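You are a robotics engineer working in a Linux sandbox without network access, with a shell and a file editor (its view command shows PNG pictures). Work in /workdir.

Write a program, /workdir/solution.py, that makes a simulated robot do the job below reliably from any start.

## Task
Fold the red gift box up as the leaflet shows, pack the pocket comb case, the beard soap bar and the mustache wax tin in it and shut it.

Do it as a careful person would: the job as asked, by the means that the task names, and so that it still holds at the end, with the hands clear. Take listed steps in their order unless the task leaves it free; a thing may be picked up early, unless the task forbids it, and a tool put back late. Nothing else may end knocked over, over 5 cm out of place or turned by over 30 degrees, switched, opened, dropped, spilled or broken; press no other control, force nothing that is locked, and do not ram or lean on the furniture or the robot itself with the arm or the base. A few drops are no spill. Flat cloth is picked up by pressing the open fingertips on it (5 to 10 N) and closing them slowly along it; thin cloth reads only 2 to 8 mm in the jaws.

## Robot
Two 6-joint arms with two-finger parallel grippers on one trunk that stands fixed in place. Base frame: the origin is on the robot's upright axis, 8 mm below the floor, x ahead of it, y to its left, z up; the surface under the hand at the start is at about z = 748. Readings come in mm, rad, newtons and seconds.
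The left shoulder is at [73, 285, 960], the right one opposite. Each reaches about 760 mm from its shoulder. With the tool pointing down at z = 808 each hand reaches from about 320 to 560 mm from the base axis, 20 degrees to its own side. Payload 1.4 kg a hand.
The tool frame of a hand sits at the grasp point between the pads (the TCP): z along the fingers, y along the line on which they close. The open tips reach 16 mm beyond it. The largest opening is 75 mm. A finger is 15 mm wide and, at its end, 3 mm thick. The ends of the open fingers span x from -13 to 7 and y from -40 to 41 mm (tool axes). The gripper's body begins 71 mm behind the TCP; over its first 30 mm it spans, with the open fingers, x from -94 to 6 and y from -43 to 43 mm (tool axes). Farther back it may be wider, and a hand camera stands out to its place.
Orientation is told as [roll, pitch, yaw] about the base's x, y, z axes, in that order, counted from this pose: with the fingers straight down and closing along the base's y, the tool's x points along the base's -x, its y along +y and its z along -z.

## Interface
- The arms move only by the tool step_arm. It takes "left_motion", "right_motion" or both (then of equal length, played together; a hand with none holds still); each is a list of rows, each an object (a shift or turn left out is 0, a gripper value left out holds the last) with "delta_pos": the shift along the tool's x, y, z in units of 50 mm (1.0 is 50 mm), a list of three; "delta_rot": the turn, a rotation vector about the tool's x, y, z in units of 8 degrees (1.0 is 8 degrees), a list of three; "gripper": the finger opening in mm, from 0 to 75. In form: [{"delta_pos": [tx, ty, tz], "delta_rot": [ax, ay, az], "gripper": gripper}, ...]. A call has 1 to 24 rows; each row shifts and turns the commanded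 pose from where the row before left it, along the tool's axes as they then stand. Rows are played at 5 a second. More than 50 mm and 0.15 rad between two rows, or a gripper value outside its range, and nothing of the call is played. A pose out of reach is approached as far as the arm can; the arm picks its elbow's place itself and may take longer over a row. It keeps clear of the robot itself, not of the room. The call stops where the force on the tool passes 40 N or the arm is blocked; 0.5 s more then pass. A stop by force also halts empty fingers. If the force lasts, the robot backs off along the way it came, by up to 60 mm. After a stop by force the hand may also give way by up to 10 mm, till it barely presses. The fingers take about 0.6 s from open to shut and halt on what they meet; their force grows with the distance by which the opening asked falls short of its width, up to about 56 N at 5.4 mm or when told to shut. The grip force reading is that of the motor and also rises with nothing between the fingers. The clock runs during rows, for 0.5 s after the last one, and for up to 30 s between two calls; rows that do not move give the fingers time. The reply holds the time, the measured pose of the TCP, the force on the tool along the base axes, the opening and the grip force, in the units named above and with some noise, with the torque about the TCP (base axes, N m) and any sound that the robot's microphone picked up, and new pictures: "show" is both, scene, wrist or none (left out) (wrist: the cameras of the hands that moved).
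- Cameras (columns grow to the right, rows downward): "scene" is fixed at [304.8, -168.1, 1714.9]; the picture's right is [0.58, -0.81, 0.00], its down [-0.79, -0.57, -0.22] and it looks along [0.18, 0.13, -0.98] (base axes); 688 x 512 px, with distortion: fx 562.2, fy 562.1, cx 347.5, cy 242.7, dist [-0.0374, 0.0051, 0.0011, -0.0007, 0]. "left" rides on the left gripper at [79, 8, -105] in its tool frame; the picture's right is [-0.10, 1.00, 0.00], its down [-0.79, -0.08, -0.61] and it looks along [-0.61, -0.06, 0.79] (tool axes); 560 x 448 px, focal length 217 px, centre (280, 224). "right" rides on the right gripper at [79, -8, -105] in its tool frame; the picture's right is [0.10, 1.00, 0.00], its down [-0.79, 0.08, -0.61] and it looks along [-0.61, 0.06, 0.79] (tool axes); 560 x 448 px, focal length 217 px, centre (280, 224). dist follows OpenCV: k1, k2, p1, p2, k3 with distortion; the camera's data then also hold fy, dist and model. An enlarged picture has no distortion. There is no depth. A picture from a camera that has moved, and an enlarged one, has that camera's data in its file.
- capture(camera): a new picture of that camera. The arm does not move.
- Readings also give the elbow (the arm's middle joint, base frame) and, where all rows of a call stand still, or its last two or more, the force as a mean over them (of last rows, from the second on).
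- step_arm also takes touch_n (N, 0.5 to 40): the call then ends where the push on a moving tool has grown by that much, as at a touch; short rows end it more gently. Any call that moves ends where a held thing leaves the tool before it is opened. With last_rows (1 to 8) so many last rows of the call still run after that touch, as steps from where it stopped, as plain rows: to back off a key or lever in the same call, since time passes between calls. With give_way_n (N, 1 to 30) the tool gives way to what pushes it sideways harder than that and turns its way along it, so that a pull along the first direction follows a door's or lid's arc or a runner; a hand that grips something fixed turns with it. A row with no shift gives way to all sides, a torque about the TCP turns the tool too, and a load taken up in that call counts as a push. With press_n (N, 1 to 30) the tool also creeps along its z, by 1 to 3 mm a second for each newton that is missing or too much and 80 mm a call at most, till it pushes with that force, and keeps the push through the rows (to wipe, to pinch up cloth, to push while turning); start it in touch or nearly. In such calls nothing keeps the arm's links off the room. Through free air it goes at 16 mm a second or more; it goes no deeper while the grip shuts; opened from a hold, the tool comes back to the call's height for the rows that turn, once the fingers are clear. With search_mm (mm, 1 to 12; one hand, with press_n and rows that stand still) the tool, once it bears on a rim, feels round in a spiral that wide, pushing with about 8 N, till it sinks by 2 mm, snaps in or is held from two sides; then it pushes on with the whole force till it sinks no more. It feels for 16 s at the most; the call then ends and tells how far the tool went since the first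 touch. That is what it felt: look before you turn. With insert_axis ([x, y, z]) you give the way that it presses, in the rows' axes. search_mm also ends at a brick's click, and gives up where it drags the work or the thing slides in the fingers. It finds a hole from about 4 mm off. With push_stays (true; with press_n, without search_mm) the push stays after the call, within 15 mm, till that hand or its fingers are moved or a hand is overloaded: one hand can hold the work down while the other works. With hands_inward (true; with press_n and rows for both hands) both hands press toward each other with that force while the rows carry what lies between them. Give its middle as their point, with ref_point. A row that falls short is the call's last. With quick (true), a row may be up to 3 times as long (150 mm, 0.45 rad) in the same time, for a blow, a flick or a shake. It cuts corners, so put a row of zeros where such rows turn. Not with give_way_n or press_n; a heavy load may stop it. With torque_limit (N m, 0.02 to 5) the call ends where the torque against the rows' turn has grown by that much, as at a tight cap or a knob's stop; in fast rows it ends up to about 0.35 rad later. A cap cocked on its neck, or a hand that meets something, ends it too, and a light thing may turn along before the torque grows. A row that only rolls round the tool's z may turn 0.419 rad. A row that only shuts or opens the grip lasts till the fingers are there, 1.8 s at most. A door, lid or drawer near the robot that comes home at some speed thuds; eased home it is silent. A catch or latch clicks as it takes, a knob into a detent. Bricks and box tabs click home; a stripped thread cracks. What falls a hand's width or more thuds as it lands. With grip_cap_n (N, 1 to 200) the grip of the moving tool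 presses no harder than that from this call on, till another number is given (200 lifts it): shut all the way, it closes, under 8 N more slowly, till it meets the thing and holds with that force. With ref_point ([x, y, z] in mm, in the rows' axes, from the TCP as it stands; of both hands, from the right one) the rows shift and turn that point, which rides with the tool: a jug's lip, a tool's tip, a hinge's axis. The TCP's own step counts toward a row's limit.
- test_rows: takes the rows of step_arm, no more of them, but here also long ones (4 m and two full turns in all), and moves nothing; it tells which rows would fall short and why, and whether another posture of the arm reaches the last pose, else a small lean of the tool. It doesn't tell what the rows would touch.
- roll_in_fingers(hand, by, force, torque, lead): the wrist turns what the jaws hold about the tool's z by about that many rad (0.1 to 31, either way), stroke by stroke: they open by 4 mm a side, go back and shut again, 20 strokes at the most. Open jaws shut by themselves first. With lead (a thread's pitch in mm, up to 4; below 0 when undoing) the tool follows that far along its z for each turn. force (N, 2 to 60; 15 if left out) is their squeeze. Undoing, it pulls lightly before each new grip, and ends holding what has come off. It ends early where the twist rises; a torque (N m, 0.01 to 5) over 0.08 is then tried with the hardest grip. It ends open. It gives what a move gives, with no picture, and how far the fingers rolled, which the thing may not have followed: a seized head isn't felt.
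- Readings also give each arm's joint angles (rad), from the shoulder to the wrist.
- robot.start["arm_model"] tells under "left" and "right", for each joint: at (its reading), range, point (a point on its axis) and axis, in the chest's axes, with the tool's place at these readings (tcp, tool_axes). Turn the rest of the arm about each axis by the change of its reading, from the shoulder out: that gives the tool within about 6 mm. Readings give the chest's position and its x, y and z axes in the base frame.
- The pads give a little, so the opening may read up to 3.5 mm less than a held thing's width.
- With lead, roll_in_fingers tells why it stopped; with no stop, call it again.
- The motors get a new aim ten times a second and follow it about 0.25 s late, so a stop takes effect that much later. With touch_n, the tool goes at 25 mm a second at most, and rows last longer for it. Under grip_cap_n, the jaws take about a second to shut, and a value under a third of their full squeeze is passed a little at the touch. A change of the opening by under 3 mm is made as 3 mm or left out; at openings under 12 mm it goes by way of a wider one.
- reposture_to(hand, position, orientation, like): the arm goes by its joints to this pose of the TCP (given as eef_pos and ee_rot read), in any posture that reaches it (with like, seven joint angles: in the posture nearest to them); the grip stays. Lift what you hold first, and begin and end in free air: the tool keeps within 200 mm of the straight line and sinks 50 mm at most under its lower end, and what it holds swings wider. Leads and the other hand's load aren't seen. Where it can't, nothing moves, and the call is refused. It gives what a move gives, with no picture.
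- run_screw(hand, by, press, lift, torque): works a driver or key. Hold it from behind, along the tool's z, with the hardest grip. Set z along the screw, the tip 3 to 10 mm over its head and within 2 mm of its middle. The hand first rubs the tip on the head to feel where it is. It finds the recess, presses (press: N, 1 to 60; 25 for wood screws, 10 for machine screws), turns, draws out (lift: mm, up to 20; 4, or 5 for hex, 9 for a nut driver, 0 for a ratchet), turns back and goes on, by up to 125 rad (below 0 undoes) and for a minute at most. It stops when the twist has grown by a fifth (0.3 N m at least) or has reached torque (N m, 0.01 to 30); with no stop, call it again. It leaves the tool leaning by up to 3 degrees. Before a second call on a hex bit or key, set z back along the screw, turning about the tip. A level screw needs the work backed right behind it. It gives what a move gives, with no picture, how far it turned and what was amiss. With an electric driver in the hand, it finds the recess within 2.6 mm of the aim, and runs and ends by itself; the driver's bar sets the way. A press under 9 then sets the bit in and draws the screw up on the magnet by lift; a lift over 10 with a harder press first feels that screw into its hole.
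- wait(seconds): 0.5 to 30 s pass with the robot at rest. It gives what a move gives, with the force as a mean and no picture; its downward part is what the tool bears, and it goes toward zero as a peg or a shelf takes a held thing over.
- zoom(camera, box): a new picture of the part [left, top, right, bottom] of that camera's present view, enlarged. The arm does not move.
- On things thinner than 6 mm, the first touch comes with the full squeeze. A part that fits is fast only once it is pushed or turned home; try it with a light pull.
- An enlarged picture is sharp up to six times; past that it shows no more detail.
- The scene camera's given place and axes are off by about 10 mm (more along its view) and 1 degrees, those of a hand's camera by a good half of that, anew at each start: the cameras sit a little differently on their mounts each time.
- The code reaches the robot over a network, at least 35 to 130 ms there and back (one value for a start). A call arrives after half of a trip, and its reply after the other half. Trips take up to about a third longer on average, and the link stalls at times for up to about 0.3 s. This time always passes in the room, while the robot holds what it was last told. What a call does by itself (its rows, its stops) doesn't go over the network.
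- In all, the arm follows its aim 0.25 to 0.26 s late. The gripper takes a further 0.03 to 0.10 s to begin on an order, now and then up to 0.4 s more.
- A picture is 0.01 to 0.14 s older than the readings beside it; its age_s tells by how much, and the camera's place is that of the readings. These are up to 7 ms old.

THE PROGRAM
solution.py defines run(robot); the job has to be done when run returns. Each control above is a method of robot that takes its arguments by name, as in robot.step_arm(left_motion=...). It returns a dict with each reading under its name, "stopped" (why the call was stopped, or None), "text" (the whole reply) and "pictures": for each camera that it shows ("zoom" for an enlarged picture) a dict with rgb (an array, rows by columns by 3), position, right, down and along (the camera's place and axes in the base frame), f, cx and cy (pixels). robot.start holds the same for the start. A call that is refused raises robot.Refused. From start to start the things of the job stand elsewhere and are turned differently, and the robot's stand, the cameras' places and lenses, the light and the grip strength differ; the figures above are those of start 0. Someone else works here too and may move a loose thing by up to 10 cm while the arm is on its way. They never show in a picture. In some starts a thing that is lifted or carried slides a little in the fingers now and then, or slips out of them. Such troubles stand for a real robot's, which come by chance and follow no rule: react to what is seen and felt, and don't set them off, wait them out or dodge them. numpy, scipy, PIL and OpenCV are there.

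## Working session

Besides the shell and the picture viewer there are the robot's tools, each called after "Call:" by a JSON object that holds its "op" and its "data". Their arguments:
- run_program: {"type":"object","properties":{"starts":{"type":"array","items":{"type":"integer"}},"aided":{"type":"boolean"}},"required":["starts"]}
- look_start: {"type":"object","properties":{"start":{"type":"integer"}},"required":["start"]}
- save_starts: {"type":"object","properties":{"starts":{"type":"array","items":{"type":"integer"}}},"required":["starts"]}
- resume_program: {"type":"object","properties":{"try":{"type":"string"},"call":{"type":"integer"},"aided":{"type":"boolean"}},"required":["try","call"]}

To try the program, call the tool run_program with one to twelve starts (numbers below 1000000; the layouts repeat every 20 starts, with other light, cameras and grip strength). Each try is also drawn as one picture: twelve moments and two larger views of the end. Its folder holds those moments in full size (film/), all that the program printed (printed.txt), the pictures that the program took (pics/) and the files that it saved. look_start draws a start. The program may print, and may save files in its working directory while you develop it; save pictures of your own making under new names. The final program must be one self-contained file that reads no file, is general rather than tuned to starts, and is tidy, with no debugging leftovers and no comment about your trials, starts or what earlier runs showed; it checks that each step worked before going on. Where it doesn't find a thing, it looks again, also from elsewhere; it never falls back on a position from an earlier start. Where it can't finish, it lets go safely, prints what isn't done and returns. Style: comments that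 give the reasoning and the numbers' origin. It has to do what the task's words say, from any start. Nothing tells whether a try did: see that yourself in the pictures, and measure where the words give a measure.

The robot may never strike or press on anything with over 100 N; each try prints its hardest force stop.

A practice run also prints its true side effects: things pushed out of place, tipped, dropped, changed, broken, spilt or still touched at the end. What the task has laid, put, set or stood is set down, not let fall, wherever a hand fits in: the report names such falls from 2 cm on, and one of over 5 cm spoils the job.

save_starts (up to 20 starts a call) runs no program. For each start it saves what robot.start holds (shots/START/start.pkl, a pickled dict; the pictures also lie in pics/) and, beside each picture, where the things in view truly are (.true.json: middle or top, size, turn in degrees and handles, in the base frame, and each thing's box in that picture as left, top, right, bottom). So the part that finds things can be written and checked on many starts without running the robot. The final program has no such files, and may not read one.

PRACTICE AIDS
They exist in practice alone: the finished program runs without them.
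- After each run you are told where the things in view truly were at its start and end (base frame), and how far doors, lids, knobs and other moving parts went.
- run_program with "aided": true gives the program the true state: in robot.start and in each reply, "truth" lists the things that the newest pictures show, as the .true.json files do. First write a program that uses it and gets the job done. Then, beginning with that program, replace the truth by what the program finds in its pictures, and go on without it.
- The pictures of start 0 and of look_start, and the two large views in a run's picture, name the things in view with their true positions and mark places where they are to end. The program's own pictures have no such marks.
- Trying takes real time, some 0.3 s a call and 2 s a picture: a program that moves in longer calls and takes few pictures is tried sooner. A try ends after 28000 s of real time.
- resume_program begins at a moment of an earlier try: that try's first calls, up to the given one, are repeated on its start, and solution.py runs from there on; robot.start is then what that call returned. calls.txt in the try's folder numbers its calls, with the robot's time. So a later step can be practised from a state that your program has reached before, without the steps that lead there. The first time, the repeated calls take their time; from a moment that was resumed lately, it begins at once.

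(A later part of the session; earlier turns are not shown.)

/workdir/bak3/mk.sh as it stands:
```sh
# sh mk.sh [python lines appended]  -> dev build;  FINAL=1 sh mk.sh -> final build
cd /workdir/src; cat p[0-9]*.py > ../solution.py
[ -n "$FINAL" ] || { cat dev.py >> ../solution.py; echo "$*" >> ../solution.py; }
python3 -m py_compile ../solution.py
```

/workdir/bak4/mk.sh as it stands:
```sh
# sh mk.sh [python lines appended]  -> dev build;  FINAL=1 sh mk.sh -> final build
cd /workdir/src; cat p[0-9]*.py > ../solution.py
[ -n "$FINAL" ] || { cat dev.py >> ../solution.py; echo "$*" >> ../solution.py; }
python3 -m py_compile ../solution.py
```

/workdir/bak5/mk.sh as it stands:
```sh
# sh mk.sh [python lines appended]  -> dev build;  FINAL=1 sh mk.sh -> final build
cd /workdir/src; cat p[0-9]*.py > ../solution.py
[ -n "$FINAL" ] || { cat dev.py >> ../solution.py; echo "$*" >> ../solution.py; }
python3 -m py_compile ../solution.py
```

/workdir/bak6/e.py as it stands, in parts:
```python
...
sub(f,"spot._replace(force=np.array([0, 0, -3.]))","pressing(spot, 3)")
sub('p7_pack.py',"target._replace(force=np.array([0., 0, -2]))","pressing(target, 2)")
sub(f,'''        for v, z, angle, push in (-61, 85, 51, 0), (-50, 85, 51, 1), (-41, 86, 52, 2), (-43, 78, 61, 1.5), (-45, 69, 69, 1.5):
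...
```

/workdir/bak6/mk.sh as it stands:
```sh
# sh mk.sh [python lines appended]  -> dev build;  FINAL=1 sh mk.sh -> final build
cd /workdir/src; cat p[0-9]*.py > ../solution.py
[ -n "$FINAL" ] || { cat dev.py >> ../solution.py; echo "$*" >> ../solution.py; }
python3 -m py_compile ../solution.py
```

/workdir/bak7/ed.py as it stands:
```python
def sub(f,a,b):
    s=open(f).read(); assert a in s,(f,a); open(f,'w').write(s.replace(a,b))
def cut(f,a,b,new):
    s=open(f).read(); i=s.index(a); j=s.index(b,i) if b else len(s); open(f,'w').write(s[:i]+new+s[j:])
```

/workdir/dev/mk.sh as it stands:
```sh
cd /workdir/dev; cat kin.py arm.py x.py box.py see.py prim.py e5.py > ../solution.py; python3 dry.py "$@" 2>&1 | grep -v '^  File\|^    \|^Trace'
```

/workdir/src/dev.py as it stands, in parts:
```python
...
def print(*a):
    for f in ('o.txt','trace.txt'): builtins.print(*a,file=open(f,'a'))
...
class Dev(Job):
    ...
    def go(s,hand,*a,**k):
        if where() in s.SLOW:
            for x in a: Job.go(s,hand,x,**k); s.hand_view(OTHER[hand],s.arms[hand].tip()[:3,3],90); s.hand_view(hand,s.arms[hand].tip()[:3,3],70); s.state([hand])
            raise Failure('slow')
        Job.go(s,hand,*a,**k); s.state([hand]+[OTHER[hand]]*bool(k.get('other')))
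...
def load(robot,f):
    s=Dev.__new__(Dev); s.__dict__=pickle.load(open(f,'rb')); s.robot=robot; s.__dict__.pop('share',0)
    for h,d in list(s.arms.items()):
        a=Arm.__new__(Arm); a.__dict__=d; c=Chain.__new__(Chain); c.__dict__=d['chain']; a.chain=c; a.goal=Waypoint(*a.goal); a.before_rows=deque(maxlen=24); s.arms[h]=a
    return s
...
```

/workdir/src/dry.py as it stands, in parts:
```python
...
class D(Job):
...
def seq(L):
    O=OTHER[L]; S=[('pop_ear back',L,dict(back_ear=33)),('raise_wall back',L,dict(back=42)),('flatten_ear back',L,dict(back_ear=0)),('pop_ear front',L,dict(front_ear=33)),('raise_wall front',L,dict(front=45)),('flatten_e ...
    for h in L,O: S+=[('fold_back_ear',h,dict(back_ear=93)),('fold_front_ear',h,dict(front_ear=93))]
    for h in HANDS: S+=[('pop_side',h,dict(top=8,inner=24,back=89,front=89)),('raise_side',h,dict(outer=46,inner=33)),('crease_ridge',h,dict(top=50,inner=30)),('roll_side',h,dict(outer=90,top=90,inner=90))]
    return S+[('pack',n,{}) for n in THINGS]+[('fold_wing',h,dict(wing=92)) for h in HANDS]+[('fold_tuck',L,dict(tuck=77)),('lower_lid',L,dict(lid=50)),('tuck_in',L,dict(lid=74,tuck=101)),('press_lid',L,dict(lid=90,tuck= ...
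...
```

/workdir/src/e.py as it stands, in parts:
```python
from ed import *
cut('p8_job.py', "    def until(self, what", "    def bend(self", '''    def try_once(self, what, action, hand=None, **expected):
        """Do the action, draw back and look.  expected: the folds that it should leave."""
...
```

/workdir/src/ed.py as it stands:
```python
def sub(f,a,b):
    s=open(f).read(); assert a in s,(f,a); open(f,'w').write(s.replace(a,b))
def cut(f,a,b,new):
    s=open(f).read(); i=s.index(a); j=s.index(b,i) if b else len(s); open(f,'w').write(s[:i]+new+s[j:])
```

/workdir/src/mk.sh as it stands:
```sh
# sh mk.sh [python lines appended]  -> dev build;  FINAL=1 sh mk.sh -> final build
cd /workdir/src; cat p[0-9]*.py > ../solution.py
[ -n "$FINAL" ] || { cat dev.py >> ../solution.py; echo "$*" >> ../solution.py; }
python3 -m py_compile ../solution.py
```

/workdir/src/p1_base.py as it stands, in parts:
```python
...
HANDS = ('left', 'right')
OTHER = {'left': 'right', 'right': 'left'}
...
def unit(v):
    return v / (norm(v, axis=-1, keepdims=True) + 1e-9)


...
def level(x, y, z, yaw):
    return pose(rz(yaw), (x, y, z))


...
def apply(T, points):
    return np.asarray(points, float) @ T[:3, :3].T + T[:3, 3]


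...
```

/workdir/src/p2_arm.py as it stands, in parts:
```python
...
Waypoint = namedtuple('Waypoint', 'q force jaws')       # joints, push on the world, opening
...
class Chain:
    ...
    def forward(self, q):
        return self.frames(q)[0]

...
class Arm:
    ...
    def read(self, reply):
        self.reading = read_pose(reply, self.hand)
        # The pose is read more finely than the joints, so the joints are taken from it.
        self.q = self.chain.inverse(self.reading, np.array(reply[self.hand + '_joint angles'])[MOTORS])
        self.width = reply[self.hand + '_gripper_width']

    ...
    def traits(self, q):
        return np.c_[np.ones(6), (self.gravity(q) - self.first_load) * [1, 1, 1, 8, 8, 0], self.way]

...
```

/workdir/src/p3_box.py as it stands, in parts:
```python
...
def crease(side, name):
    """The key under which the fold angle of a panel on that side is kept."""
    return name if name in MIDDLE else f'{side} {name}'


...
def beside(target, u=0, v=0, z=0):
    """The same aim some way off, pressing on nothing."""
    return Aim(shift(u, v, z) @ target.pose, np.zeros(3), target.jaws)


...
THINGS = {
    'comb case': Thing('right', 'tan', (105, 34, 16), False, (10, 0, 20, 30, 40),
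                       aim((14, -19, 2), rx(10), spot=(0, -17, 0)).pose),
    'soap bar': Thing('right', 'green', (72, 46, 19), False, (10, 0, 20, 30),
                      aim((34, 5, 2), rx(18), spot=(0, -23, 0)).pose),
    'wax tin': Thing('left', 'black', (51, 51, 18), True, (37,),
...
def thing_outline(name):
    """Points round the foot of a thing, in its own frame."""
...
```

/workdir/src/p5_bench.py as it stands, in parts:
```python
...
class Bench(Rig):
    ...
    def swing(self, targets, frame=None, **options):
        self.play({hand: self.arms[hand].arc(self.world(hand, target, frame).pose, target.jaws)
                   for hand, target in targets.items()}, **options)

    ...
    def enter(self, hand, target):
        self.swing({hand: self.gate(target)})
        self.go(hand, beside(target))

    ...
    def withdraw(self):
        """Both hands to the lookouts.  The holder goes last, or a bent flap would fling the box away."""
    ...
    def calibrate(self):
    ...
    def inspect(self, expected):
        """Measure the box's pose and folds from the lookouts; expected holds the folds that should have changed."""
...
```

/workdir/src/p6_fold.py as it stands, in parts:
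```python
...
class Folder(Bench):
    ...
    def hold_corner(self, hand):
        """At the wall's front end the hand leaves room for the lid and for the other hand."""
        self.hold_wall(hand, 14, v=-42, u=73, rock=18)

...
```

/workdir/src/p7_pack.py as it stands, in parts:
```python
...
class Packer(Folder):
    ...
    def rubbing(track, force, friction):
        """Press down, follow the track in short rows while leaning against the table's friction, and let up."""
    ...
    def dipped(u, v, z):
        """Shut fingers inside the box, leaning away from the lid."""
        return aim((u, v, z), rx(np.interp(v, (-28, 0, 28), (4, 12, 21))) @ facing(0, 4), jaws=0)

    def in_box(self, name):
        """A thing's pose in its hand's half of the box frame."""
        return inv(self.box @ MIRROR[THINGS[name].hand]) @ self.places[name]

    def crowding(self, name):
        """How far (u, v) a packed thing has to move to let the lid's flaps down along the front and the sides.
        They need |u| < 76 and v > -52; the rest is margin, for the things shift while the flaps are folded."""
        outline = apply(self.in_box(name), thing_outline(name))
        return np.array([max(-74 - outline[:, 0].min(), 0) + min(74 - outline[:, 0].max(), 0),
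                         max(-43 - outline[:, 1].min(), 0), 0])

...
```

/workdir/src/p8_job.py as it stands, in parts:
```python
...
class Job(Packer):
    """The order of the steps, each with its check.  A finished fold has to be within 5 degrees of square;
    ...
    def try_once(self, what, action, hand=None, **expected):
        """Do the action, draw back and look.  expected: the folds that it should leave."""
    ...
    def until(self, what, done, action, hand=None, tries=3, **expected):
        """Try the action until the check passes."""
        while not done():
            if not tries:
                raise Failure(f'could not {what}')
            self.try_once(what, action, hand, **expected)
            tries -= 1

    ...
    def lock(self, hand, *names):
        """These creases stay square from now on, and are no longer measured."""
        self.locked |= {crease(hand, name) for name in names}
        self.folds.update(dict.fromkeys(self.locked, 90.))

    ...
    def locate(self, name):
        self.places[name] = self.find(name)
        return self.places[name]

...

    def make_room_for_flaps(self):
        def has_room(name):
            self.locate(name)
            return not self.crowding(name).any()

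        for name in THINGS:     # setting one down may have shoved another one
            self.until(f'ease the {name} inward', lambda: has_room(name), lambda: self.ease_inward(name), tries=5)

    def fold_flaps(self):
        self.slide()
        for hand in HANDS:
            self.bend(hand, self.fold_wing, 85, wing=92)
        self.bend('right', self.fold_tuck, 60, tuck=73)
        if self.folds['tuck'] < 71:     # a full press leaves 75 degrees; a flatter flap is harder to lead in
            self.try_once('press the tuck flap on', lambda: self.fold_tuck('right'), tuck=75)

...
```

```bash
cd /workdir/src; cat p4c_things.py; sed -n 110,220p p5_bench.py | grep -n "def find" -A32; cat pics.py; for s in 173 177; do ls ../runs/155_start$s/pics/*.png | sed 's/.*\///' | sort -n | tail -22 | tr '\n' ' '; echo; done
```

```text
# ---------------------------------------------------------------------------- finding the things

def has_colour(colour, rgb):
    """Where a picture, divided by the table's colour, is tan, green or black."""
    red, green, blue = np.moveaxis(rgb + .03, -1, 0)
    if colour == 'tan':
        return (green > 1.22 * blue) & (red > 1.08 * green) & (red < 1.7 * green) & (green > .25)
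    if colour == 'green':
        return (green > 1.2 * red) & (green > 1.12 * blue)
    return (green < .5) & (red < .5) & (red < 1.55 * green) & (green < 1.25 * red) & (green > .04)


def spot_thing(view, name, z):
    """The few most likely poses of a thing on the level z: patches of its colour, shape and size."""
    thing, xs, ys = THINGS[name], np.arange(60, 810, 3.), np.arange(-690, 690, 3.)
    coloured = np.uint8(has_colour(thing.colour, view.plan(xs, ys, z + .7 * thing.size[2]) / white_of(view.rgb)))
    coloured = np.float32(cv2.morphologyEx(coloured, cv2.MORPH_CLOSE, np.ones((3, 3))))
    matches = []
    for yaw in range(0, 1 if thing.round else 180, 10):
        shape = np.zeros((49, 49), 'f')
        cv2.fillPoly(shape, [np.int32(np.round((thing_outline(name) @ rz(yaw).T)[:, :2] / 3 + 24))], 1)
        margin = cv2.dilate(shape, np.ones((9, 9))) - cv2.dilate(shape, np.ones((3, 3)))
        matches.append(cv2.matchTemplate(coloured, shape / shape.sum() - margin / margin.sum(), cv2.TM_CCORR))
    match, guesses = np.max(matches, 0), []
    while match.max() > .3 and len(guesses) < 3:
        i, j = cv2.minMaxLoc(match)[3]
        guesses.append(level(xs[i + 24], ys[j + 24], z, 10 * np.argmax([m[j, i] for m in matches])))
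        cv2.circle(match, (i, j), 15, 0, -1)
    return guesses


def fit_tin(view, guess):
    """The tin's side and a hand's shadow are as dark as its lid, so it is located by the thin golden
    ring of 21.5 mm radius that is printed on it.  Every place within 22 mm of the guess is tried."""
    (x, y, z), steps = guess[:3, 3], np.arange(-50, 50.1, .5)
    lid = view.plan(x + steps, y + steps, z + THINGS['wax tin'].size[2]) / white_of(view.rgb)
    yellow, dark = lid @ (0, 1, -1), lid[..., 1] < .5
    widened = cv2.dilate(yellow, cv2.getStructuringElement(cv2.MORPH_ELLIPSE, (7, 7)))

    def at(image, radius, angle):
        i, j = np.int32(np.round(56 + 2 * radius * np.array(cos_sin(angle))))
        return image[j:j + 89, i:i + 89]

    share = np.mean([(at(widened, 21.5, a) > np.maximum(at(yellow, 17, a), at(yellow, 26, a)) + .035) & at(dark, 17, a)
                     for a in range(0, 360, 6)], 0)
    i, j = cv2.minMaxLoc(cv2.GaussianBlur(share, (0, 0), 3))[3]
    # A third of the ring will do, for the box's walls may hide the rest.
    return shift(x + steps[i + 56], y + steps[j + 56], z) if share[j, i] > 1 / 3 else None


def fit_thing(view, name, guess, screens=()):
    """The pose near a guess in which the thing's top has its colour and its silhouette covers most of that
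    colour, or None if it is not there.  Its sides may be too dark to tell, and screens may hide some of it."""
    thing, foot = THINGS[name], thing_outline(name)
    if thing.round:
        return fit_tin(view, guess)
    top = foot + (0, 0, thing.size[2])
    whole, rgb = np.vstack([foot, top]), view.rgb / white_of(view.rgb)
    brush = np.ones((int(7 * view.focal / apart(view.T, guess)[0]) | 1,) * 2)       # 7 mm, to paint out the print
    coloured = cv2.morphologyEx(np.uint8(has_colour(thing.colour, rgb)), cv2.MORPH_CLOSE, brush) > 0

    def cover(points):
        hull = cv2.convexHull(np.int32(np.clip(view.project(points), -2000, 2000) * 8))
        return cv2.fillConvexPoly(np.zeros(coloured.shape, np.uint8), hull, 1, shift=3) > 0

    def score(T):
        return coloured[cover(apply(T, whole))].sum() - 2 * (shown & ~coloured)[cover(apply(T, top))].sum()

    shown = ~np.any([cover(screen) for screen in screens], 0)
    coloured &= shown
    place = guess
    for step in 4, 2, 1, .4:
        moves = [level(*(sign * step * axis)) for axis in np.eye(4)[[0, 1, 3]] for sign in (1, -1)]
        while score(trial := max((place @ move for move in moves), key=score)) > score(place):
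            place = trial
    face, inside = cover(apply(place, top)), cover(apply(place, whole))
    around = (cv2.dilate(np.uint8(inside), brush, iterations=3) > 0) & ~inside
    fits = (coloured[face].sum() > max(face.sum() / 3, .75 * (face & shown).sum())
            and coloured[around].sum() < .45 * around.sum())
    return place if fits else None

23:    def find_blank(self):
24-        """Locate the flat blank.  It lies level, which corrects the scene camera's tilt as well."""
25-        for _ in range(3):
26-            guess = spot_blank(self.scene_view(), self.box[2, 3])
27-            if guess is not None:
28-                view = self.scene_view(apply(guess, (0, 60, 0)), 265)
29-                camera = view.T
30-                if locate_camera(view, guess) is not None:
31-                    return camera @ inv(view.T) @ guess
32-            self.withdraw()
33-            self.park()
34-        raise Failure('the flat box cannot be found')
35-
36-    def calibrate(self):
37-        self.park()
38-        for attempt in range(3):
39-            seen = self.find_blank()
40-            self.box = level(*seen[:3, 3], yaw_of(seen))
41-            self.scene_fix = self.box @ inv(seen) @ self.scene_fix
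42-            frame = level(360, .6 * apply(self.box, (0, 50, 0))[1] + 20 * attempt, self.box[2, 3], -90)
43-            fits = [Calibration(arm, self.box) for arm in self.arms.values()]
44-            for number, (point, posture) in enumerate(self.SURVEY):
45-                before = {hand: arm.q for hand, arm in self.arms.items()}
46-                self.swing(dict.fromkeys(HANDS, aim(point, facing(*posture), jaws=75)), frame)
47-                for hand, arm in self.arms.items():
48-                    arm.learn(before[hand])
49-                pictures = self.play(dict.fromkeys(HANDS, []), show='wrist')['pictures']
50-                for fit in fits:
51-                    fit.add(pictures[fit.arm.hand])
52-                    if number == 3:     # a first estimate, before the hands go low
53-                        fit.rough([40, 40, 30, 30, 20, 20, 14, 10, 7, 5, 3, 2, 2])
54-            for fit in fits:
55-                fit.rough([10, 7, 5, 3, 2, 2])
--
91:    def find(self, name):
92-        """Where a thing lies now, by the scene camera or else by a hand camera from several places."""
93-        def search(overview, close_up):
94-            for guess in spot_thing(overview, name, self.box[2, 3]):
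95-                view = close_up(guess[:3, 3])
96-                if (place := fit_thing(view, name, guess, self.screens(view, apply(guess, (0, 0, 16))))) is not None:
97-                    return place
98-
99-        self.park()
100-        if (place := search(self.scene_view(), lambda point: self.scene_view(point, 110))) is not None:
101-            return place
102-        for hand in sorted(HANDS, key=lambda h: h != THINGS[name].hand):
103-            for outlook in (400, 0, 270), (280, 0, 350), (300, 120, 290), (130, 0, 270):
104-                place = search(self.scout(hand, *outlook), lambda point: self.hand_view(hand, point, 130))
105-                if place is not None:
106-                    return place
107-            self.park()
108-        raise Failure(f'the {name} cannot be found')
109-
# python3 pics.py run first last [cols] [scene only] : contact sheet of a plain try's pictures
import sys,glob,cv2,numpy as np,json
run,a,b=sys.argv[1],int(sys.argv[2]),int(sys.argv[3]); c=int(sys.argv[4]); ims=[]
for f in sorted(glob.glob(f'/workdir/runs/{run}/pics/*_zoom.png'),key=lambda f:int(f.split('/')[-1].split('_')[0])):
    n=int(f.split('/')[-1].split('_')[0]); i=cv2.imread(f)
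    if a<=n<=b and (len(sys.argv)<6 or i.shape[1]>600):
        h,w=i.shape[:2]; i=i[h//6:-h//6,w//6:-w//6] if len(sys.argv)<6 else i
        i=cv2.resize(i,(1500//c,int(1500/c*.78)),interpolation=cv2.INTER_AREA); cv2.putText(i,str(n),(3,14),0,.5,(0,255,255),1); ims.append(i)
while len(ims)%c: ims.append(ims[0]*0)
cv2.imwrite('/workdir/v/a.png',np.vstack([np.hstack(ims[i:i+c]) for i in range(0,len(ims),c)]))
1085_zoom.png 1086_zoom.png 1107_zoom.png 1108_zoom.png 1109_zoom.png 1111_zoom.png 1112_zoom.png 1131_zoom.png 1132_zoom.png 1133_zoom.png 1135_zoom.png 1136_zoom.png 1158_zoom.png 1159_zoom.png 1160_zoom.png 1162_zoom.png 1163_zoom.png 1184_zoom.png 1185_zoom.png 1186_zoom.png 1188_zoom.png 1189_zoom.png 
1043_zoom.png 1044_zoom.png 1061_zoom.png 1062_zoom.png 1063_zoom.png 1065_zoom.png 1066_zoom.png 1086_zoom.png 1087_zoom.png 1088_zoom.png 1090_zoom.png 1091_zoom.png 1109_zoom.png 1110_zoom.png 1111_zoom.png 1113_zoom.png 1114_zoom.png 1131_zoom.png 1132_zoom.png 1133_zoom.png 1135_zoom.png 1136_zoom.png 
```

```bash
cd /workdir/runs; python3 - <<'E'
import cv2,numpy as np,glob
rows=[]
for s,ns in ((173,(1060,1086,1112,1136,1189)),(177,(1020,1044,1066,1091,1136))):
    have=sorted(int(f.split('/')[-1].split('_')[0]) for f in glob.glob(f'155_start{s}/pics/*_zoom.png'))
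    r=[]
    for n in ns:
        n=max(h for h in have if h<=n+3) if n not in have else n
        i=cv2.imread(f'155_start{s}/pics/{n}_zoom.png'); i=cv2.resize(i,(310,310),interpolation=cv2.INTER_AREA); cv2.putText(i,str(n),(3,14),0,.5,(0,255,255),1); r.append(i)
    rows.append(np.hstack(r))
cv2.imwrite('/workdir/v/a.png',np.vstack(rows))
E
tail -28 155_start177/calls.txt | cut -c1-200
```

```text
1044 1764.7 s zoom
1045 1764.8 s zoom
1046 1769.4 s step_arm
1047 1769.5 s zoom
1048 1769.5 s zoom
1049 1773.0 s step_arm
1050 1774.7 s step_arm
1051 1775.9 s step_arm
1052 1777.5 s step_arm
1053 1778.8 s step_arm
1054 1783.2 s step_arm
1055 1785.4 s step_arm
1056 1787.6 s step_arm
1057 1788.5 s step_arm
1058 1789.3 s step_arm
1059 1790.0 s step_arm
1060 1790.8 s step_arm
1061 1795.0 s step_arm
1062 1797.4 s step_arm
1063 1800.6 s step_arm
1064 1804.0 s step_arm
1065 1804.0 s zoom
1066 1804.1 s zoom
1067 1804.2 s zoom
1068 1808.8 s step_arm
1069 1808.9 s zoom
1070 1809.0 s zoom
1071 1813.4 s step_arm
```

View /workdir/v/a.png

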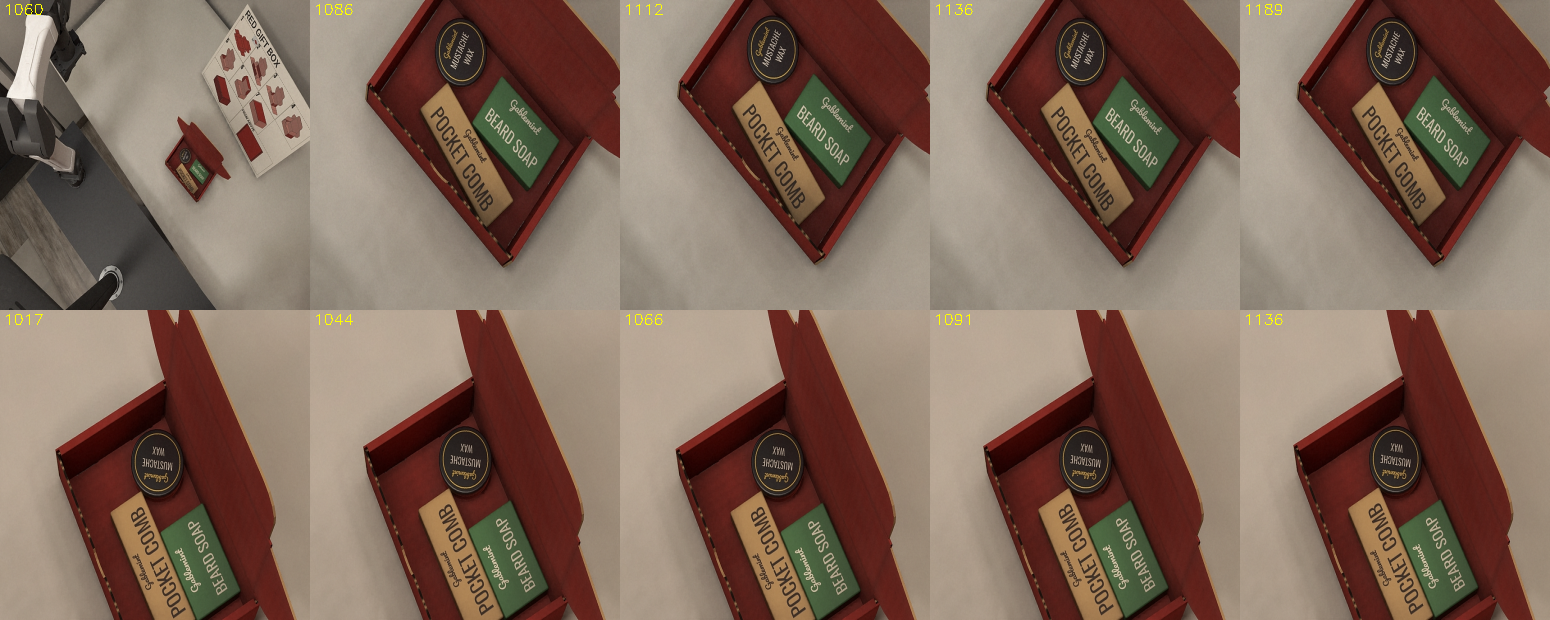

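```bash
cd /workdir/src; python3 - <<'E'
from ed import *
cut('p7_pack.py','    def crowding(self, name):',None,'''    def crowding(self, name, margin=(4, 7)):
        """How far each point round a packed thing has to move to let the lid's flaps down along the sides and
        the front.  They need |u| < 78 and v > -50; a margin helps, for the things shift while the flaps are folded."""
        outline, (side, front) = apply(self.in_box(name), thing_outline(name)), np.subtract((78, 50), margin)
        return np.clip(outline, (-side, -front, -np.inf), (side, np.inf, np.inf)) - outline

    def ease_inward(self, name):
        """No finger fits between a thing and the wall beside it, so it is slid off under a fingertip.
        That bears toward the end that stands out, so that a thing which lies askew can turn."""
        hand, moves = THINGS[name].hand, self.crowding(name)
        worst = norm(moves, axis=1).argmax()
        top = apply(self.in_box(name), (.4 * thing_outline(name)[worst, 0], 0, THINGS[name].size[2] + 3))
        way, length = unit(moves[worst]), norm(moves[worst]) + 4
        track = [self.dipped(*(top + distance * way)) for distance in np.linspace(5, 5 + length, 3)]
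        self.hold_corner(OTHER[hand])
        over = beside(track[0], 0, -8, 70)
        self.enter(hand, beside(over, v=-20))
        self.go(hand, over, beside(track[0], z=6), step=12, exact=True)
        self.go(hand, *self.rubbing(track, 4, .4), over, beside(over, v=-20))


''')
cut('p8_job.py','    def make_room_for_flaps(self):','    def fold_flaps(self):','''    def make_room_for_flaps(self):
        """Setting one thing down may have shoved another.  The margin is tried for; the room itself is a must."""
        def has_room(name, **options):
            self.locate(name)
            return not self.crowding(name, **options).any()

        for name in 2 * list(reversed(THINGS)):     # the comb case last, for it may wedge the other two
            if not has_room(name):
                self.try_once(f'ease the {name} inward', lambda: self.ease_inward(name))
        for name in THINGS:
            self.until(f'ease the {name} inward', lambda: has_room(name, margin=0), lambda: self.ease_inward(name))

''')
E
cat > t2.py <<'E'
import sys; sys.argv=sys.argv[:1]
exec(open('dry.py').read().split("if __name__")[0])
for n,u,v,yaw in (('comb case',14,-25,10),('comb case',14,-25,-10),('comb case',5,-32,6),('soap bar',44,28,8),('soap bar',44,28,-8),('wax tin',-54,28,0)):
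    s=D(R); s.box=level(391,0,740,-90); s.m={}; s.grab=0; s.folding=True
    for nn,h,d in seq('right')[:20]: s.folds.update({crease(h,k):x for k,x in d.items()})
    s.places={n:s.box@level(u,v,0,yaw)}
    s.swing(dict.fromkeys(HANDS,s.LOOKOUT),level(385,0,740,-90)); s.m={}
    s.ease_inward(n); print(n,u,v,yaw,s.m['gap'],s.m['joint'],s.m['body'])
E
python3 t2.py; sh mk.sh "UNTIL='calibrate'"
for s in 173 177; do awk '$1>880 && $4=="zoom"{printf "%s ",$1}' ../runs/155_start$s/calls.txt; echo; done
```

```text
comb case 14 -25 10 (15, 'ease_inward:12', 5, 3) (15, 'enter:2<hold_wall:4<hold_corner:2', np.int64(5)) (36, 'bear_down:4<hold_wall:7<hold_corner:2', 'l')
comb case 14 -25 -10 (37, 'ease_inward:12', 4, 2) (15, 'enter:2<hold_wall:4<hold_corner:2', np.int64(5)) (36, 'bear_down:4<hold_wall:7<hold_corner:2', 'l')
comb case 5 -32 6 (9, 'ease_inward:12', 5, 2) (15, 'enter:2<hold_wall:4<hold_corner:2', np.int64(5)) (36, 'bear_down:4<hold_wall:7<hold_corner:2', 'l')
soap bar 44 28 8 (38, 'ease_inward:12', 4, 2) (15, 'enter:2<hold_wall:4<hold_corner:2', np.int64(5)) (36, 'bear_down:4<hold_wall:7<hold_corner:2', 'l')
soap bar 44 28 -8 (38, 'ease_inward:12', 4, 2) (15, 'enter:2<hold_wall:4<hold_corner:2', np.int64(5)) (36, 'bear_down:4<hold_wall:7<hold_corner:2', 'l')
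wax tin -54 28 0 (45, 'ease_inward:12', 6, 0) (15, 'enter:2<hold_wall:4<hold_corner:2', np.int64(5)) (36, 'bear_down:4<hold_wall:7<hold_corner:2', 'r')
904 905 906 908 909 911 912 928 943 944 945 947 948 962 988 989 990 992 993 995 996 1016 1017 1018 1020 1021 1041 1042 1043 1045 1046 1065 1066 1067 1069 1070 1091 1092 1093 1095 1096 1117 1118 1119 1121 1122 
893 894 895 897 898 900 901 921 922 923 925 926 942 943 944 946 947 949 950 952 953 974 975 976 978 979 996 997 998 1000 1001 1021 1022 1023 1025 1026 1043 1044 1045 1047 1048 1065 1066 1067 1069 1070 
```

Call:
{"op": "run_program", "data": {"starts": [173,177], "aided": true}}

```text
start 173: the program ran to its end; ended at 71 s after 41 calls; force stops 0; side effects: none; picture: runs/156_start173/film.png
truly, at the start (base frame, mm): red gift box middle [328.0, 72.0, 746.0], turned -101.0 degrees; pocket comb case middle [502.0, -202.0, 753.0], turned 141.0 degrees; red gift box inside top [331.0, 71.0, 747.0], turned -101.0 degrees; beard soap bar middle [301.0, -310.0, 755.0], turned 112.0 degrees; mustache wax tin middle [292.0, 377.0, 754.0], turned 29.0 degrees; red gift box left outer wall middle [349.0, 188.0, 746.0], turned to -0.0 degrees (shut 90.0, open 0.0); red gift box right wall top middle [300.0, -74.0, 746.0], turned to 0.0 degrees (shut 90.0, open 0.0); red gift box right inner wall middle [295.0, -104.0, 746.0], turned to 0.0 degrees (shut 90.0, open 0.0); red gift box left wall top middle [355.0, 218.0, 746.0], turned to 0.0 degrees (shut 90.0, open 0.0); red gift box right outer wall middle [306.0, -43.0, 746.0], turned to -0.0 degrees (shut 90.0, open 0.0); red gift box left inner wall middle [360.0, 249.0, 746.0], turned to 0.0 degrees (shut 90.0, open 0.0); red gift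 box right back ear middle [389.0, -52.0, 746.0], turned to 0.0 degrees (shut 90.0, open 0.0); red gift box left front ear middle [266.0, 196.0, 746.0], turned to -0.0 degrees (shut 90.0, open 0.0); red gift box left back ear middle [430.0, 165.0, 746.0], turned to 0.0 degrees (shut 90.0, open 0.0); red gift box right front ear middle [225.0, -21.0, 746.0], turned to -0.0 degrees (shut 90.0, open 0.0); red gift box front wall middle [244.0, 88.0, 746.0], turned to 0.0 degrees (shut 90.0, open 0.0)
truly, at the end (base frame, mm): red gift box middle [328.0, 72.0, 746.0], turned -101.0 degrees; pocket comb case middle [502.0, -202.0, 753.0], turned 141.0 degrees; red gift box inside top [331.0, 71.0, 747.0], turned -101.0 degrees; beard soap bar middle [301.0, -310.0, 755.0], turned 112.0 degrees; mustache wax tin middle [292.0, 377.0, 754.0], turned 29.0 degrees; red gift box left inner wall middle [360.0, 249.0, 746.0], turned to 0.0 degrees (shut 90.0, open 0.0); red gift box left wall top middle [355.0, 218.0, 746.0], turned to 0.0 degrees (shut 90.0, open 0.0); red gift box left front ear middle [266.0, 196.0, 746.0], turned to -0.0 degrees (shut 90.0, open 0.0); red gift box left outer wall middle [349.0, 188.0, 746.0], turned to -0.0 degrees (shut 90.0, open 0.0); red gift box left back ear middle [430.0, 165.0, 746.0], turned to 0.0 degrees (shut 90.0, open 0.0); red gift box right inner wall middle [295.0, -104.0, 746.0], turned to 0.0 degrees (shut 90.0, open 0.0); red gift box front wall middle [244.0, 88.0, 746.0], turned to 0.0 degrees (shut 90.0, open 0.0); red gift box right wall top middle [300.0, -74.0, 746.0], turned to 0.0 degrees (shut 90.0, open 0.0); red gift box right outer wall middle [306.0, -43.0, 746.0], turned to -0.0 degrees (shut 90.0, open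 0.0); red gift box right back ear middle [389.0, -52.0, 746.0], turned to 0.0 degrees (shut 90.0, open 0.0); red gift box back wall middle [411.0, 56.0, 746.0], turned to -0.0 degrees (shut 90.0, open 0.0)
truly, parts that move: red gift box left outer wall turns from 90 (shut) to 0 (open) degrees: -0 at the start, -0 to -0 on the way, -0 at the end; red gift box right wall top turns from 90 (shut) to 0 (open) degrees: 0 at the start, 0 to 0 on the way, 0 at the end; red gift box right inner wall turns from 90 (shut) to 0 (open) degrees: 0 at the start, 0 to 0 on the way, 0 at the end; red gift box left wall top turns from 90 (shut) to 0 (open) degrees: 0 at the start, 0 to 0 on the way, 0 at the end; red gift box right outer wall turns from 90 (shut) to 0 (open) degrees: -0 at the start, -0 to -0 on the way, -0 at the end; red gift box left inner wall turns from 90 (shut) to 0 (open) degrees: 0 at the start, 0 to 0 on the way, 0 at the end; red gift box right back ear turns from 90 (shut) to 0 (open) degrees: 0 at the start, 0 to 0 on the way, 0 at the end; red gift box left front ear turns from 90 (shut) to 0 (open) degrees: -0 at the start, -0 to -0 on the way, -0 at the end

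start 177: the program ran to its end; ended at 71 s after 41 calls; force stops 0; side effects: none; picture: runs/156_start177/film.png
truly, at the start (base frame, mm): red gift box middle [336.0, 39.0, 746.0], turned -112.0 degrees; pocket comb case middle [525.0, -216.0, 753.0], turned 118.0 degrees; red gift box inside top [340.0, 38.0, 747.0], turned -112.0 degrees; beard soap bar middle [420.0, -346.0, 755.0], turned 29.0 degrees; mustache wax tin middle [486.0, 344.0, 754.0], turned 87.0 degrees; red gift box left front ear middle [300.0, 173.0, 746.0], turned to -0.0 degrees (shut 90.0, open 0.0); red gift box left outer wall middle [380.0, 148.0, 746.0], turned to -0.0 degrees (shut 90.0, open 0.0); red gift box front wall middle [257.0, 71.0, 746.0], turned to 0.0 degrees (shut 90.0, open 0.0); red gift box left wall top middle [392.0, 177.0, 746.0], turned to 0.0 degrees (shut 90.0, open 0.0); red gift box left inner wall middle [403.0, 206.0, 746.0], turned to 0.0 degrees (shut 90.0, open 0.0); red gift box left back ear middle [455.0, 110.0, 746.0], turned to 0.0 degrees (shut 90.0, open 0.0); red gift box back wall middle [415.0, 7.0, 746.0], turned to -0.0 degrees (shut 90.0, open 0.0); red gift box right inner wall middle [268.0, -127.0, 746.0], turned to 0.0 degrees (shut 90.0, open 0.0); red gift box right wall top middle [280.0, -99.0, 746.0], turned to 0.0 degrees (shut 90.0, open 0.0); red gift box right front ear middle [217.0, -32.0, 746.0], turned to -0.0 degrees (shut 90.0, open 0.0); red gift box right outer wall middle [292.0, -70.0, 746.0], turned to -0.0 degrees (shut 90.0, open 0.0)
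truly, at the end (base frame, mm): red gift box middle [336.0, 39.0, 746.0], turned -112.0 degrees; pocket comb case middle [525.0, -216.0, 753.0], turned 118.0 degrees; red gift box inside top [340.0, 38.0, 747.0], turned -112.0 degrees; beard soap bar middle [420.0, -346.0, 755.0], turned 29.0 degrees; mustache wax tin middle [486.0, 344.0, 754.0], turned 87.0 degrees; red gift box left front ear middle [300.0, 173.0, 746.0], turned to -0.0 degrees (shut 90.0, open 0.0); red gift box left inner wall middle [403.0, 206.0, 746.0], turned to 0.0 degrees (shut 90.0, open 0.0); red gift box left wall top middle [392.0, 177.0, 746.0], turned to 0.0 degrees (shut 90.0, open 0.0); red gift box left outer wall middle [380.0, 148.0, 746.0], turned to -0.0 degrees (shut 90.0, open 0.0); red gift box right inner wall middle [268.0, -127.0, 746.0], turned to 0.0 degrees (shut 90.0, open 0.0); red gift box right wall top middle [280.0, -99.0, 746.0], turned to 0.0 degrees (shut 90.0, open 0.0); red gift box right back ear middle [372.0, -95.0, 746.0], turned to 0.0 degrees (shut 90.0, open 0.0); red gift box right lid wing middle [456.0, -119.0, 746.0], turned to 0.0 degrees (shut 90.0, open 0.0); red gift box right outer wall middle [292.0, -70.0, 746.0], turned to -0.0 degrees (shut 90.0, open 0.0); red gift box left back ear middle [455.0, 110.0, 746.0], turned to 0.0 degrees (shut 90.0, open 0.0); red gift box front wall middle [257.0, 71.0, 746.0], turned to 0.0 degrees (shut 90.0, open 0.0)
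truly, parts that move: red gift box left front ear turns from 90 (shut) to 0 (open) degrees: -0 at the start, -0 to -0 on the way, -0 at the end; red gift box left outer wall turns from 90 (shut) to 0 (open) degrees: -0 at the start, -0 to -0 on the way, -0 at the end; red gift box front wall turns from 90 (shut) to 0 (open) degrees: 0 at the start, 0 to 0 on the way, 0 at the end; red gift box left wall top turns from 90 (shut) to 0 (open) degrees: 0 at the start, 0 to 0 on the way, 0 at the end; red gift box left inner wall turns from 90 (shut) to 0 (open) degrees: 0 at the start, 0 to 0 on the way, 0 at the end; red gift box left back ear turns from 90 (shut) to 0 (open) degrees: 0 at the start, 0 to 0 on the way, 0 at the end; red gift box back wall turns from 90 (shut) to 0 (open) degrees: -0 at the start, -0 to -0 on the way, -0 at the end; red gift box right inner wall turns from 90 (shut) to 0 (open) degrees: 0 at the start, 0 to 0 on the way, 0 at the end
```

```bash
cd /workdir/src; python3 - <<'E'
from ed import *
sub('p7_pack.py','''        top = apply(self.in_box(name), (.4 * thing_outline(name)[worst, 0], 0, THINGS[name].size[2] + 3))
''','''        spots = [(part * thing_outline(name)[worst, 0], 0, THINGS[name].size[2] + 3) for part in (0, .4)]
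        top = max(apply(self.in_box(name), spots), key=lambda spot: spot[0])        # but not toward the other hand
''')
E
python3 t2.py | cut -c1-60
cat > xp.py <<'E'
def run(robot):
    s=load(robot,'/workdir/runs/%s/calibrate.pkl'%XSTATE)
    for a in s.arms.values():
        a.read(robot.start); a.goal=Waypoint(a.q,np.zeros(3),0); a.sent_jaws=0
        a.command=a.chain.forward(a.q+(a.traits(a.q)*a.lead*[1,1,0]).sum(1))
    try:
        s.folding=True; s.box=level(*XB,s.box[2,3],-90)
        for h in HANDS: s.lock(h,'outer','top','inner','front_ear','back_ear','front','back')
        s.withdraw(); s.inspect({}); s.inspect({})
        for step in Job.STEPS[-3:]: getattr(s,step)(); print('--',step,s.calls)
        print('DONE')
    except (Trouble,Failure) as e: print('FAILED',s.calls,repr(e))
    except Exception: print('CRASH',traceback.format_exc())
E
sed -n '/def calibrate/,/def inspect/p' p5_bench.py | tail -14
```

```text
comb case 14 -25 10 (25, 'ease_inward:13', 4, 2) (15, 'enter
comb case 14 -25 -10 (37, 'ease_inward:13', 4, 2) (15, 'ente
comb case 5 -32 6 (21, 'ease_inward:13', 4, 2) (15, 'enter:2
soap bar 44 28 8 (38, 'ease_inward:13', 4, 2) (15, 'enter:2<
soap bar 44 28 -8 (38, 'ease_inward:13', 4, 2) (15, 'enter:2
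wax tin -54 28 0 (45, 'ease_inward:13', 6, 0) (15, 'enter:2<
            if agreed and apart(self.find_blank(), self.box)[0] < 8:    # nobody has moved the blank
                break
        else:
            raise Failure('the arms cannot be calibrated')
        # So far all is in the scene camera's frame; the shoulders know better where the robot is.
        gaps = [arm.chain.points[0] - apply(arm.base, arm.chain.points[0]) for arm in self.arms.values()]
        centring = shift(*np.mean(gaps, 0))
        self.box, self.scene_fix = centring @ self.box, centring @ self.scene_fix
        for arm in self.arms.values():
            arm.base = centring @ arm.base
        self.leaflet = find_leaflet(self.scene_view(), self.box)
        self.table = find_table([self.scout(hand, 350, 0, 350) for hand in HANDS], self.box)

    def inspect(self, expected):
```

```bash
cd /workdir/src; sh mk.sh "$(cat xp.py)
XSTATE='156_start173'; XB=(395,2)"
```

```text
(no output)
```

Call:
{"op": "resume_program", "data": {"try": "155_start173", "call": 993, "aided": true}}

```text
start 173: the program ran to its end; ended at 1940 s after 200 calls; force stops 0; side effects: none; picture: runs/157_start173/film.png
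truly, at the start (base frame, mm): red gift box middle [328.0, 72.0, 746.0], turned -101.0 degrees; pocket comb case middle [502.0, -202.0, 753.0], turned 141.0 degrees; red gift box inside top [331.0, 71.0, 747.0], turned -101.0 degrees; beard soap bar middle [301.0, -310.0, 755.0], turned 112.0 degrees; mustache wax tin middle [292.0, 377.0, 754.0], turned 29.0 degrees; red gift box left outer wall middle [349.0, 188.0, 746.0], turned to -0.0 degrees (shut 90.0, open 0.0); red gift box right wall top middle [300.0, -74.0, 746.0], turned to 0.0 degrees (shut 90.0, open 0.0); red gift box right inner wall middle [295.0, -104.0, 746.0], turned to 0.0 degrees (shut 90.0, open 0.0); red gift box left wall top middle [355.0, 218.0, 746.0], turned to 0.0 degrees (shut 90.0, open 0.0); red gift box right outer wall middle [306.0, -43.0, 746.0], turned to -0.0 degrees (shut 90.0, open 0.0); red gift box left inner wall middle [360.0, 249.0, 746.0], turned to 0.0 degrees (shut 90.0, open 0.0); red gift box right back ear middle [389.0, -52.0, 746.0], turned to 0.0 degrees (shut 90.0, open 0.0); red gift box left front ear middle [266.0, 196.0, 746.0], turned to -0.0 degrees (shut 90.0, open 0.0); red gift box left back ear middle [430.0, 165.0, 746.0], turned to 0.0 degrees (shut 90.0, open 0.0); red gift box right front ear middle [225.0, -21.0, 746.0], turned to -0.0 degrees (shut 90.0, open 0.0); red gift box front wall middle [244.0, 88.0, 746.0], turned to 0.0 degrees (shut 90.0, open 0.0)
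truly, at the end (base frame, mm): red gift box middle [392.0, 3.0, 746.0], turned -90.0 degrees; pocket comb case middle [371.0, -7.0, 755.0], turned -91.0 degrees; red gift box inside top [396.0, 3.0, 747.0], turned -90.0 degrees; mustache wax tin middle [414.0, 45.0, 756.0], turned 10.0 degrees; red gift box left wall top middle [392.0, 89.0, 804.0], turned to 96.3 degrees (shut 90.0, open 0.0); red gift box left front ear middle [360.0, 89.0, 774.0], turned to 89.5 degrees (shut 90.0, open 0.0); red gift box right wall top middle [392.0, -84.0, 804.0], turned to 95.3 degrees (shut 90.0, open 0.0); red gift box left outer wall middle [392.0, 91.0, 775.0], turned to 89.6 degrees (shut 90.0, open 0.0); red gift box left lid wing middle [391.0, 82.0, 781.0], turned to 91.2 degrees (shut 90.0, open 0.0); red gift box left inner wall middle [392.0, 86.0, 775.0], turned to 83.7 degrees (shut 90.0, open 0.0); red gift box right front ear middle [361.0, -84.0, 774.0], turned to 89.5 degrees (shut 90.0, open 0.0); red gift box right outer wall middle [392.0, -86.0, 775.0], turned to 89.6 degrees (shut 90.0, open 0.0); red gift box right lid wing middle [392.0, -77.0, 780.0], turned to 90.8 degrees (shut 90.0, open 0.0); red gift box right inner wall middle [392.0, -81.0, 775.0], turned to 84.0 degrees (shut 90.0, open 0.0); red gift box left back ear middle [422.0, 89.0, 773.0], turned to 89.5 degrees (shut 90.0, open 0.0); red gift box right back ear middle [423.0, -83.0, 773.0], turned to 89.5 degrees (shut 90.0, open 0.0)
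truly, parts that move: red gift box left outer wall turns from 90 (shut) to 0 (open) degrees: -0 at the start, -0.3 to 90.5 on the way, 89.6 at the end; red gift box right wall top turns from 90 (shut) to 0 (open) degrees: 0 at the start, -1.2 to 100.7 on the way, 95.3 at the end; red gift box right inner wall turns from 90 (shut) to 0 (open) degrees: 0 at the start, 0 to 99.9 on the way, 84 at the end; red gift box left wall top turns from 90 (shut) to 0 (open) degrees: 0 at the start, -0.2 to 102.8 on the way, 96.3 at the end; red gift box right outer wall turns from 90 (shut) to 0 (open) degrees: -0 at the start, -0.4 to 90.5 on the way, 89.6 at the end; red gift box left inner wall turns from 90 (shut) to 0 (open) degrees: 0 at the start, 0 to 96.2 on the way, 83.7 at the end; red gift box right back ear turns from 90 (shut) to 0 (open) degrees: 0 at the start, -27.6 to 160.6 on the way, 89.5 at the end; red gift box left front ear turns from 90 (shut) to 0 (open) degrees: -0 at the start, -32.7 to 155.7 on the way, 89.5 at the end
```

```bash
cd /workdir/src; cat ../runs/157_start173/o.txt | cut -c1-150; sh mk.sh "$(cat xp.py)
XSTATE='156_start177'; XB=(402,2)"
```

```text
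44 
47 
  in wax  [-41  19  88]
  in soap [  34   20 -178]
  in comb [ 11 -30 172]
79 ease_inward c
  in wax  [-42  20  88]
  in soap [  33   19 -178]
  in comb [ 10 -22 178]
  in comb [ 10 -22 178]
  in soap [  33   19 -178]
  in wax  [-42  20  88]
-- make_room_for_flaps 97
115 fold_wing l Lw=92
133 fold_wing r sh0.68 Rw=93
167 fold_tuck r sh0.68 Rw=86(91) tk=75
-- fold_flaps 167
194 lower_lid r sh0.71 l=51 tk=73
225 tuck_in r l=87 tk=89
240 press_lid r l=90
-- shut_lid 240
DONE
```

Call:
{"op": "resume_program", "data": {"try": "155_start177", "call": 947, "aided": true}}

```text
start 177: the program ran to its end; ended at 1964 s after 218 calls; force stops 0; side effects: none; picture: runs/158_start177/film.png
truly, at the start (base frame, mm): red gift box middle [336.0, 39.0, 746.0], turned -112.0 degrees; pocket comb case middle [525.0, -216.0, 753.0], turned 118.0 degrees; red gift box inside top [340.0, 38.0, 747.0], turned -112.0 degrees; beard soap bar middle [420.0, -346.0, 755.0], turned 29.0 degrees; mustache wax tin middle [486.0, 344.0, 754.0], turned 87.0 degrees; red gift box left front ear middle [300.0, 173.0, 746.0], turned to -0.0 degrees (shut 90.0, open 0.0); red gift box left outer wall middle [380.0, 148.0, 746.0], turned to -0.0 degrees (shut 90.0, open 0.0); red gift box front wall middle [257.0, 71.0, 746.0], turned to 0.0 degrees (shut 90.0, open 0.0); red gift box left wall top middle [392.0, 177.0, 746.0], turned to 0.0 degrees (shut 90.0, open 0.0); red gift box left inner wall middle [403.0, 206.0, 746.0], turned to 0.0 degrees (shut 90.0, open 0.0); red gift box left back ear middle [455.0, 110.0, 746.0], turned to 0.0 degrees (shut 90.0, open 0.0); red gift box back wall middle [415.0, 7.0, 746.0], turned to -0.0 degrees (shut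 90.0, open 0.0); red gift box right inner wall middle [268.0, -127.0, 746.0], turned to 0.0 degrees (shut 90.0, open 0.0); red gift box right wall top middle [280.0, -99.0, 746.0], turned to 0.0 degrees (shut 90.0, open 0.0); red gift box right front ear middle [217.0, -32.0, 746.0], turned to -0.0 degrees (shut 90.0, open 0.0); red gift box right outer wall middle [292.0, -70.0, 746.0], turned to -0.0 degrees (shut 90.0, open 0.0)
truly, at the end (base frame, mm): red gift box middle [399.0, 1.0, 746.0], turned -94.0 degrees; pocket comb case middle [388.0, -11.0, 755.0], turned 87.0 degrees; red gift box inside top [403.0, 1.0, 747.0], turned -94.0 degrees; beard soap bar middle [428.0, -33.0, 757.0], turned 86.0 degrees; mustache wax tin middle [432.0, 49.0, 756.0], turned 142.0 degrees; red gift box left wall top middle [405.0, 87.0, 804.0], turned to 96.3 degrees (shut 90.0, open 0.0); red gift box right wall top middle [392.0, -85.0, 804.0], turned to 96.0 degrees (shut 90.0, open 0.0); red gift box left front ear middle [374.0, 90.0, 774.0], turned to 89.5 degrees (shut 90.0, open 0.0); red gift box left outer wall middle [406.0, 90.0, 775.0], turned to 89.6 degrees (shut 90.0, open 0.0); red gift box right front ear middle [361.0, -82.0, 774.0], turned to 89.5 degrees (shut 90.0, open 0.0); red gift box right outer wall middle [392.0, -87.0, 775.0], turned to 89.6 degrees (shut 90.0, open 0.0); red gift box left lid wing middle [404.0, 82.0, 780.0], turned to 89.1 degrees (shut 90.0, open 0.0); red gift box left inner wall middle [405.0, 85.0, 775.0], turned to 83.5 degrees (shut 90.0, open 0.0); red gift box right inner wall middle [392.0, -82.0, 775.0], turned to 83.6 degrees (shut 90.0, open 0.0); red gift box right lid wing middle [392.0, -77.0, 780.0], turned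 to 92.5 degrees (shut 90.0, open 0.0); red gift box right back ear middle [423.0, -87.0, 773.0], turned to 89.5 degrees (shut 90.0, open 0.0)
truly, parts that move: red gift box left front ear turns from 90 (shut) to 0 (open) degrees: -0 at the start, -29.9 to 156.7 on the way, 89.5 at the end; red gift box left outer wall turns from 90 (shut) to 0 (open) degrees: -0 at the start, -0.7 to 90.5 on the way, 89.6 at the end; red gift box front wall turns from 90 (shut) to 0 (open) degrees: 0 at the start, 0 to 153.5 on the way, 89.4 at the end; red gift box left wall top turns from 90 (shut) to 0 (open) degrees: 0 at the start, -1.2 to 103.3 on the way, 96.3 at the end; red gift box left inner wall turns from 90 (shut) to 0 (open) degrees: 0 at the start, 0 to 96.5 on the way, 83.5 at the end; red gift box left back ear turns from 90 (shut) to 0 (open) degrees: 0 at the start, -27.7 to 156 on the way, 89.5 at the end; red gift box back wall turns from 90 (shut) to 0 (open) degrees: -0 at the start, -0 to 152.7 on the way, 91 at the end; red gift box right inner wall turns from 90 (shut) to 0 (open) degrees: 0 at the start, 0 to 108.2 on the way, 83.6 at the end
```

```bash
cd /workdir/src; cat ../runs/158_start177/o.txt | cut -c1-150
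```

```text
44  mv[  0 -10  -2]
47 
  in wax  [-49  28  92]
72 ease_inward w
  in soap [  32   30 -178]
  in comb [  13   -9 -179]
  in wax  [-49  28  91]
102 ease_inward w
  in soap [  32   30 -178]
  in comb [  13   -9 -179]
  in comb [  13   -9 -179]
  in soap [  32   30 -178]
  in wax  [-49  28  91]
-- make_room_for_flaps 117
135 fold_wing l sh0.71 Lw=90
153 fold_wing r sh0.72 Rw=94
183 fold_tuck r sh0.67 tk=122
-- fold_flaps 183
211 lower_lid r l=51 tk=77
243 tuck_in r l=88 tk=89
258 press_lid r l=90
-- shut_lid 258
DONE
```

```bash
cd /workdir/src; FINAL=1 sh mk.sh; cp ../solution.py ../bak8/solution_159.py; cp p*.py ../bak8/; awk 'length>120' ../solution.py | wc -l; wc -l ../solution.py
```

```text
0
2192 ../solution.py
```

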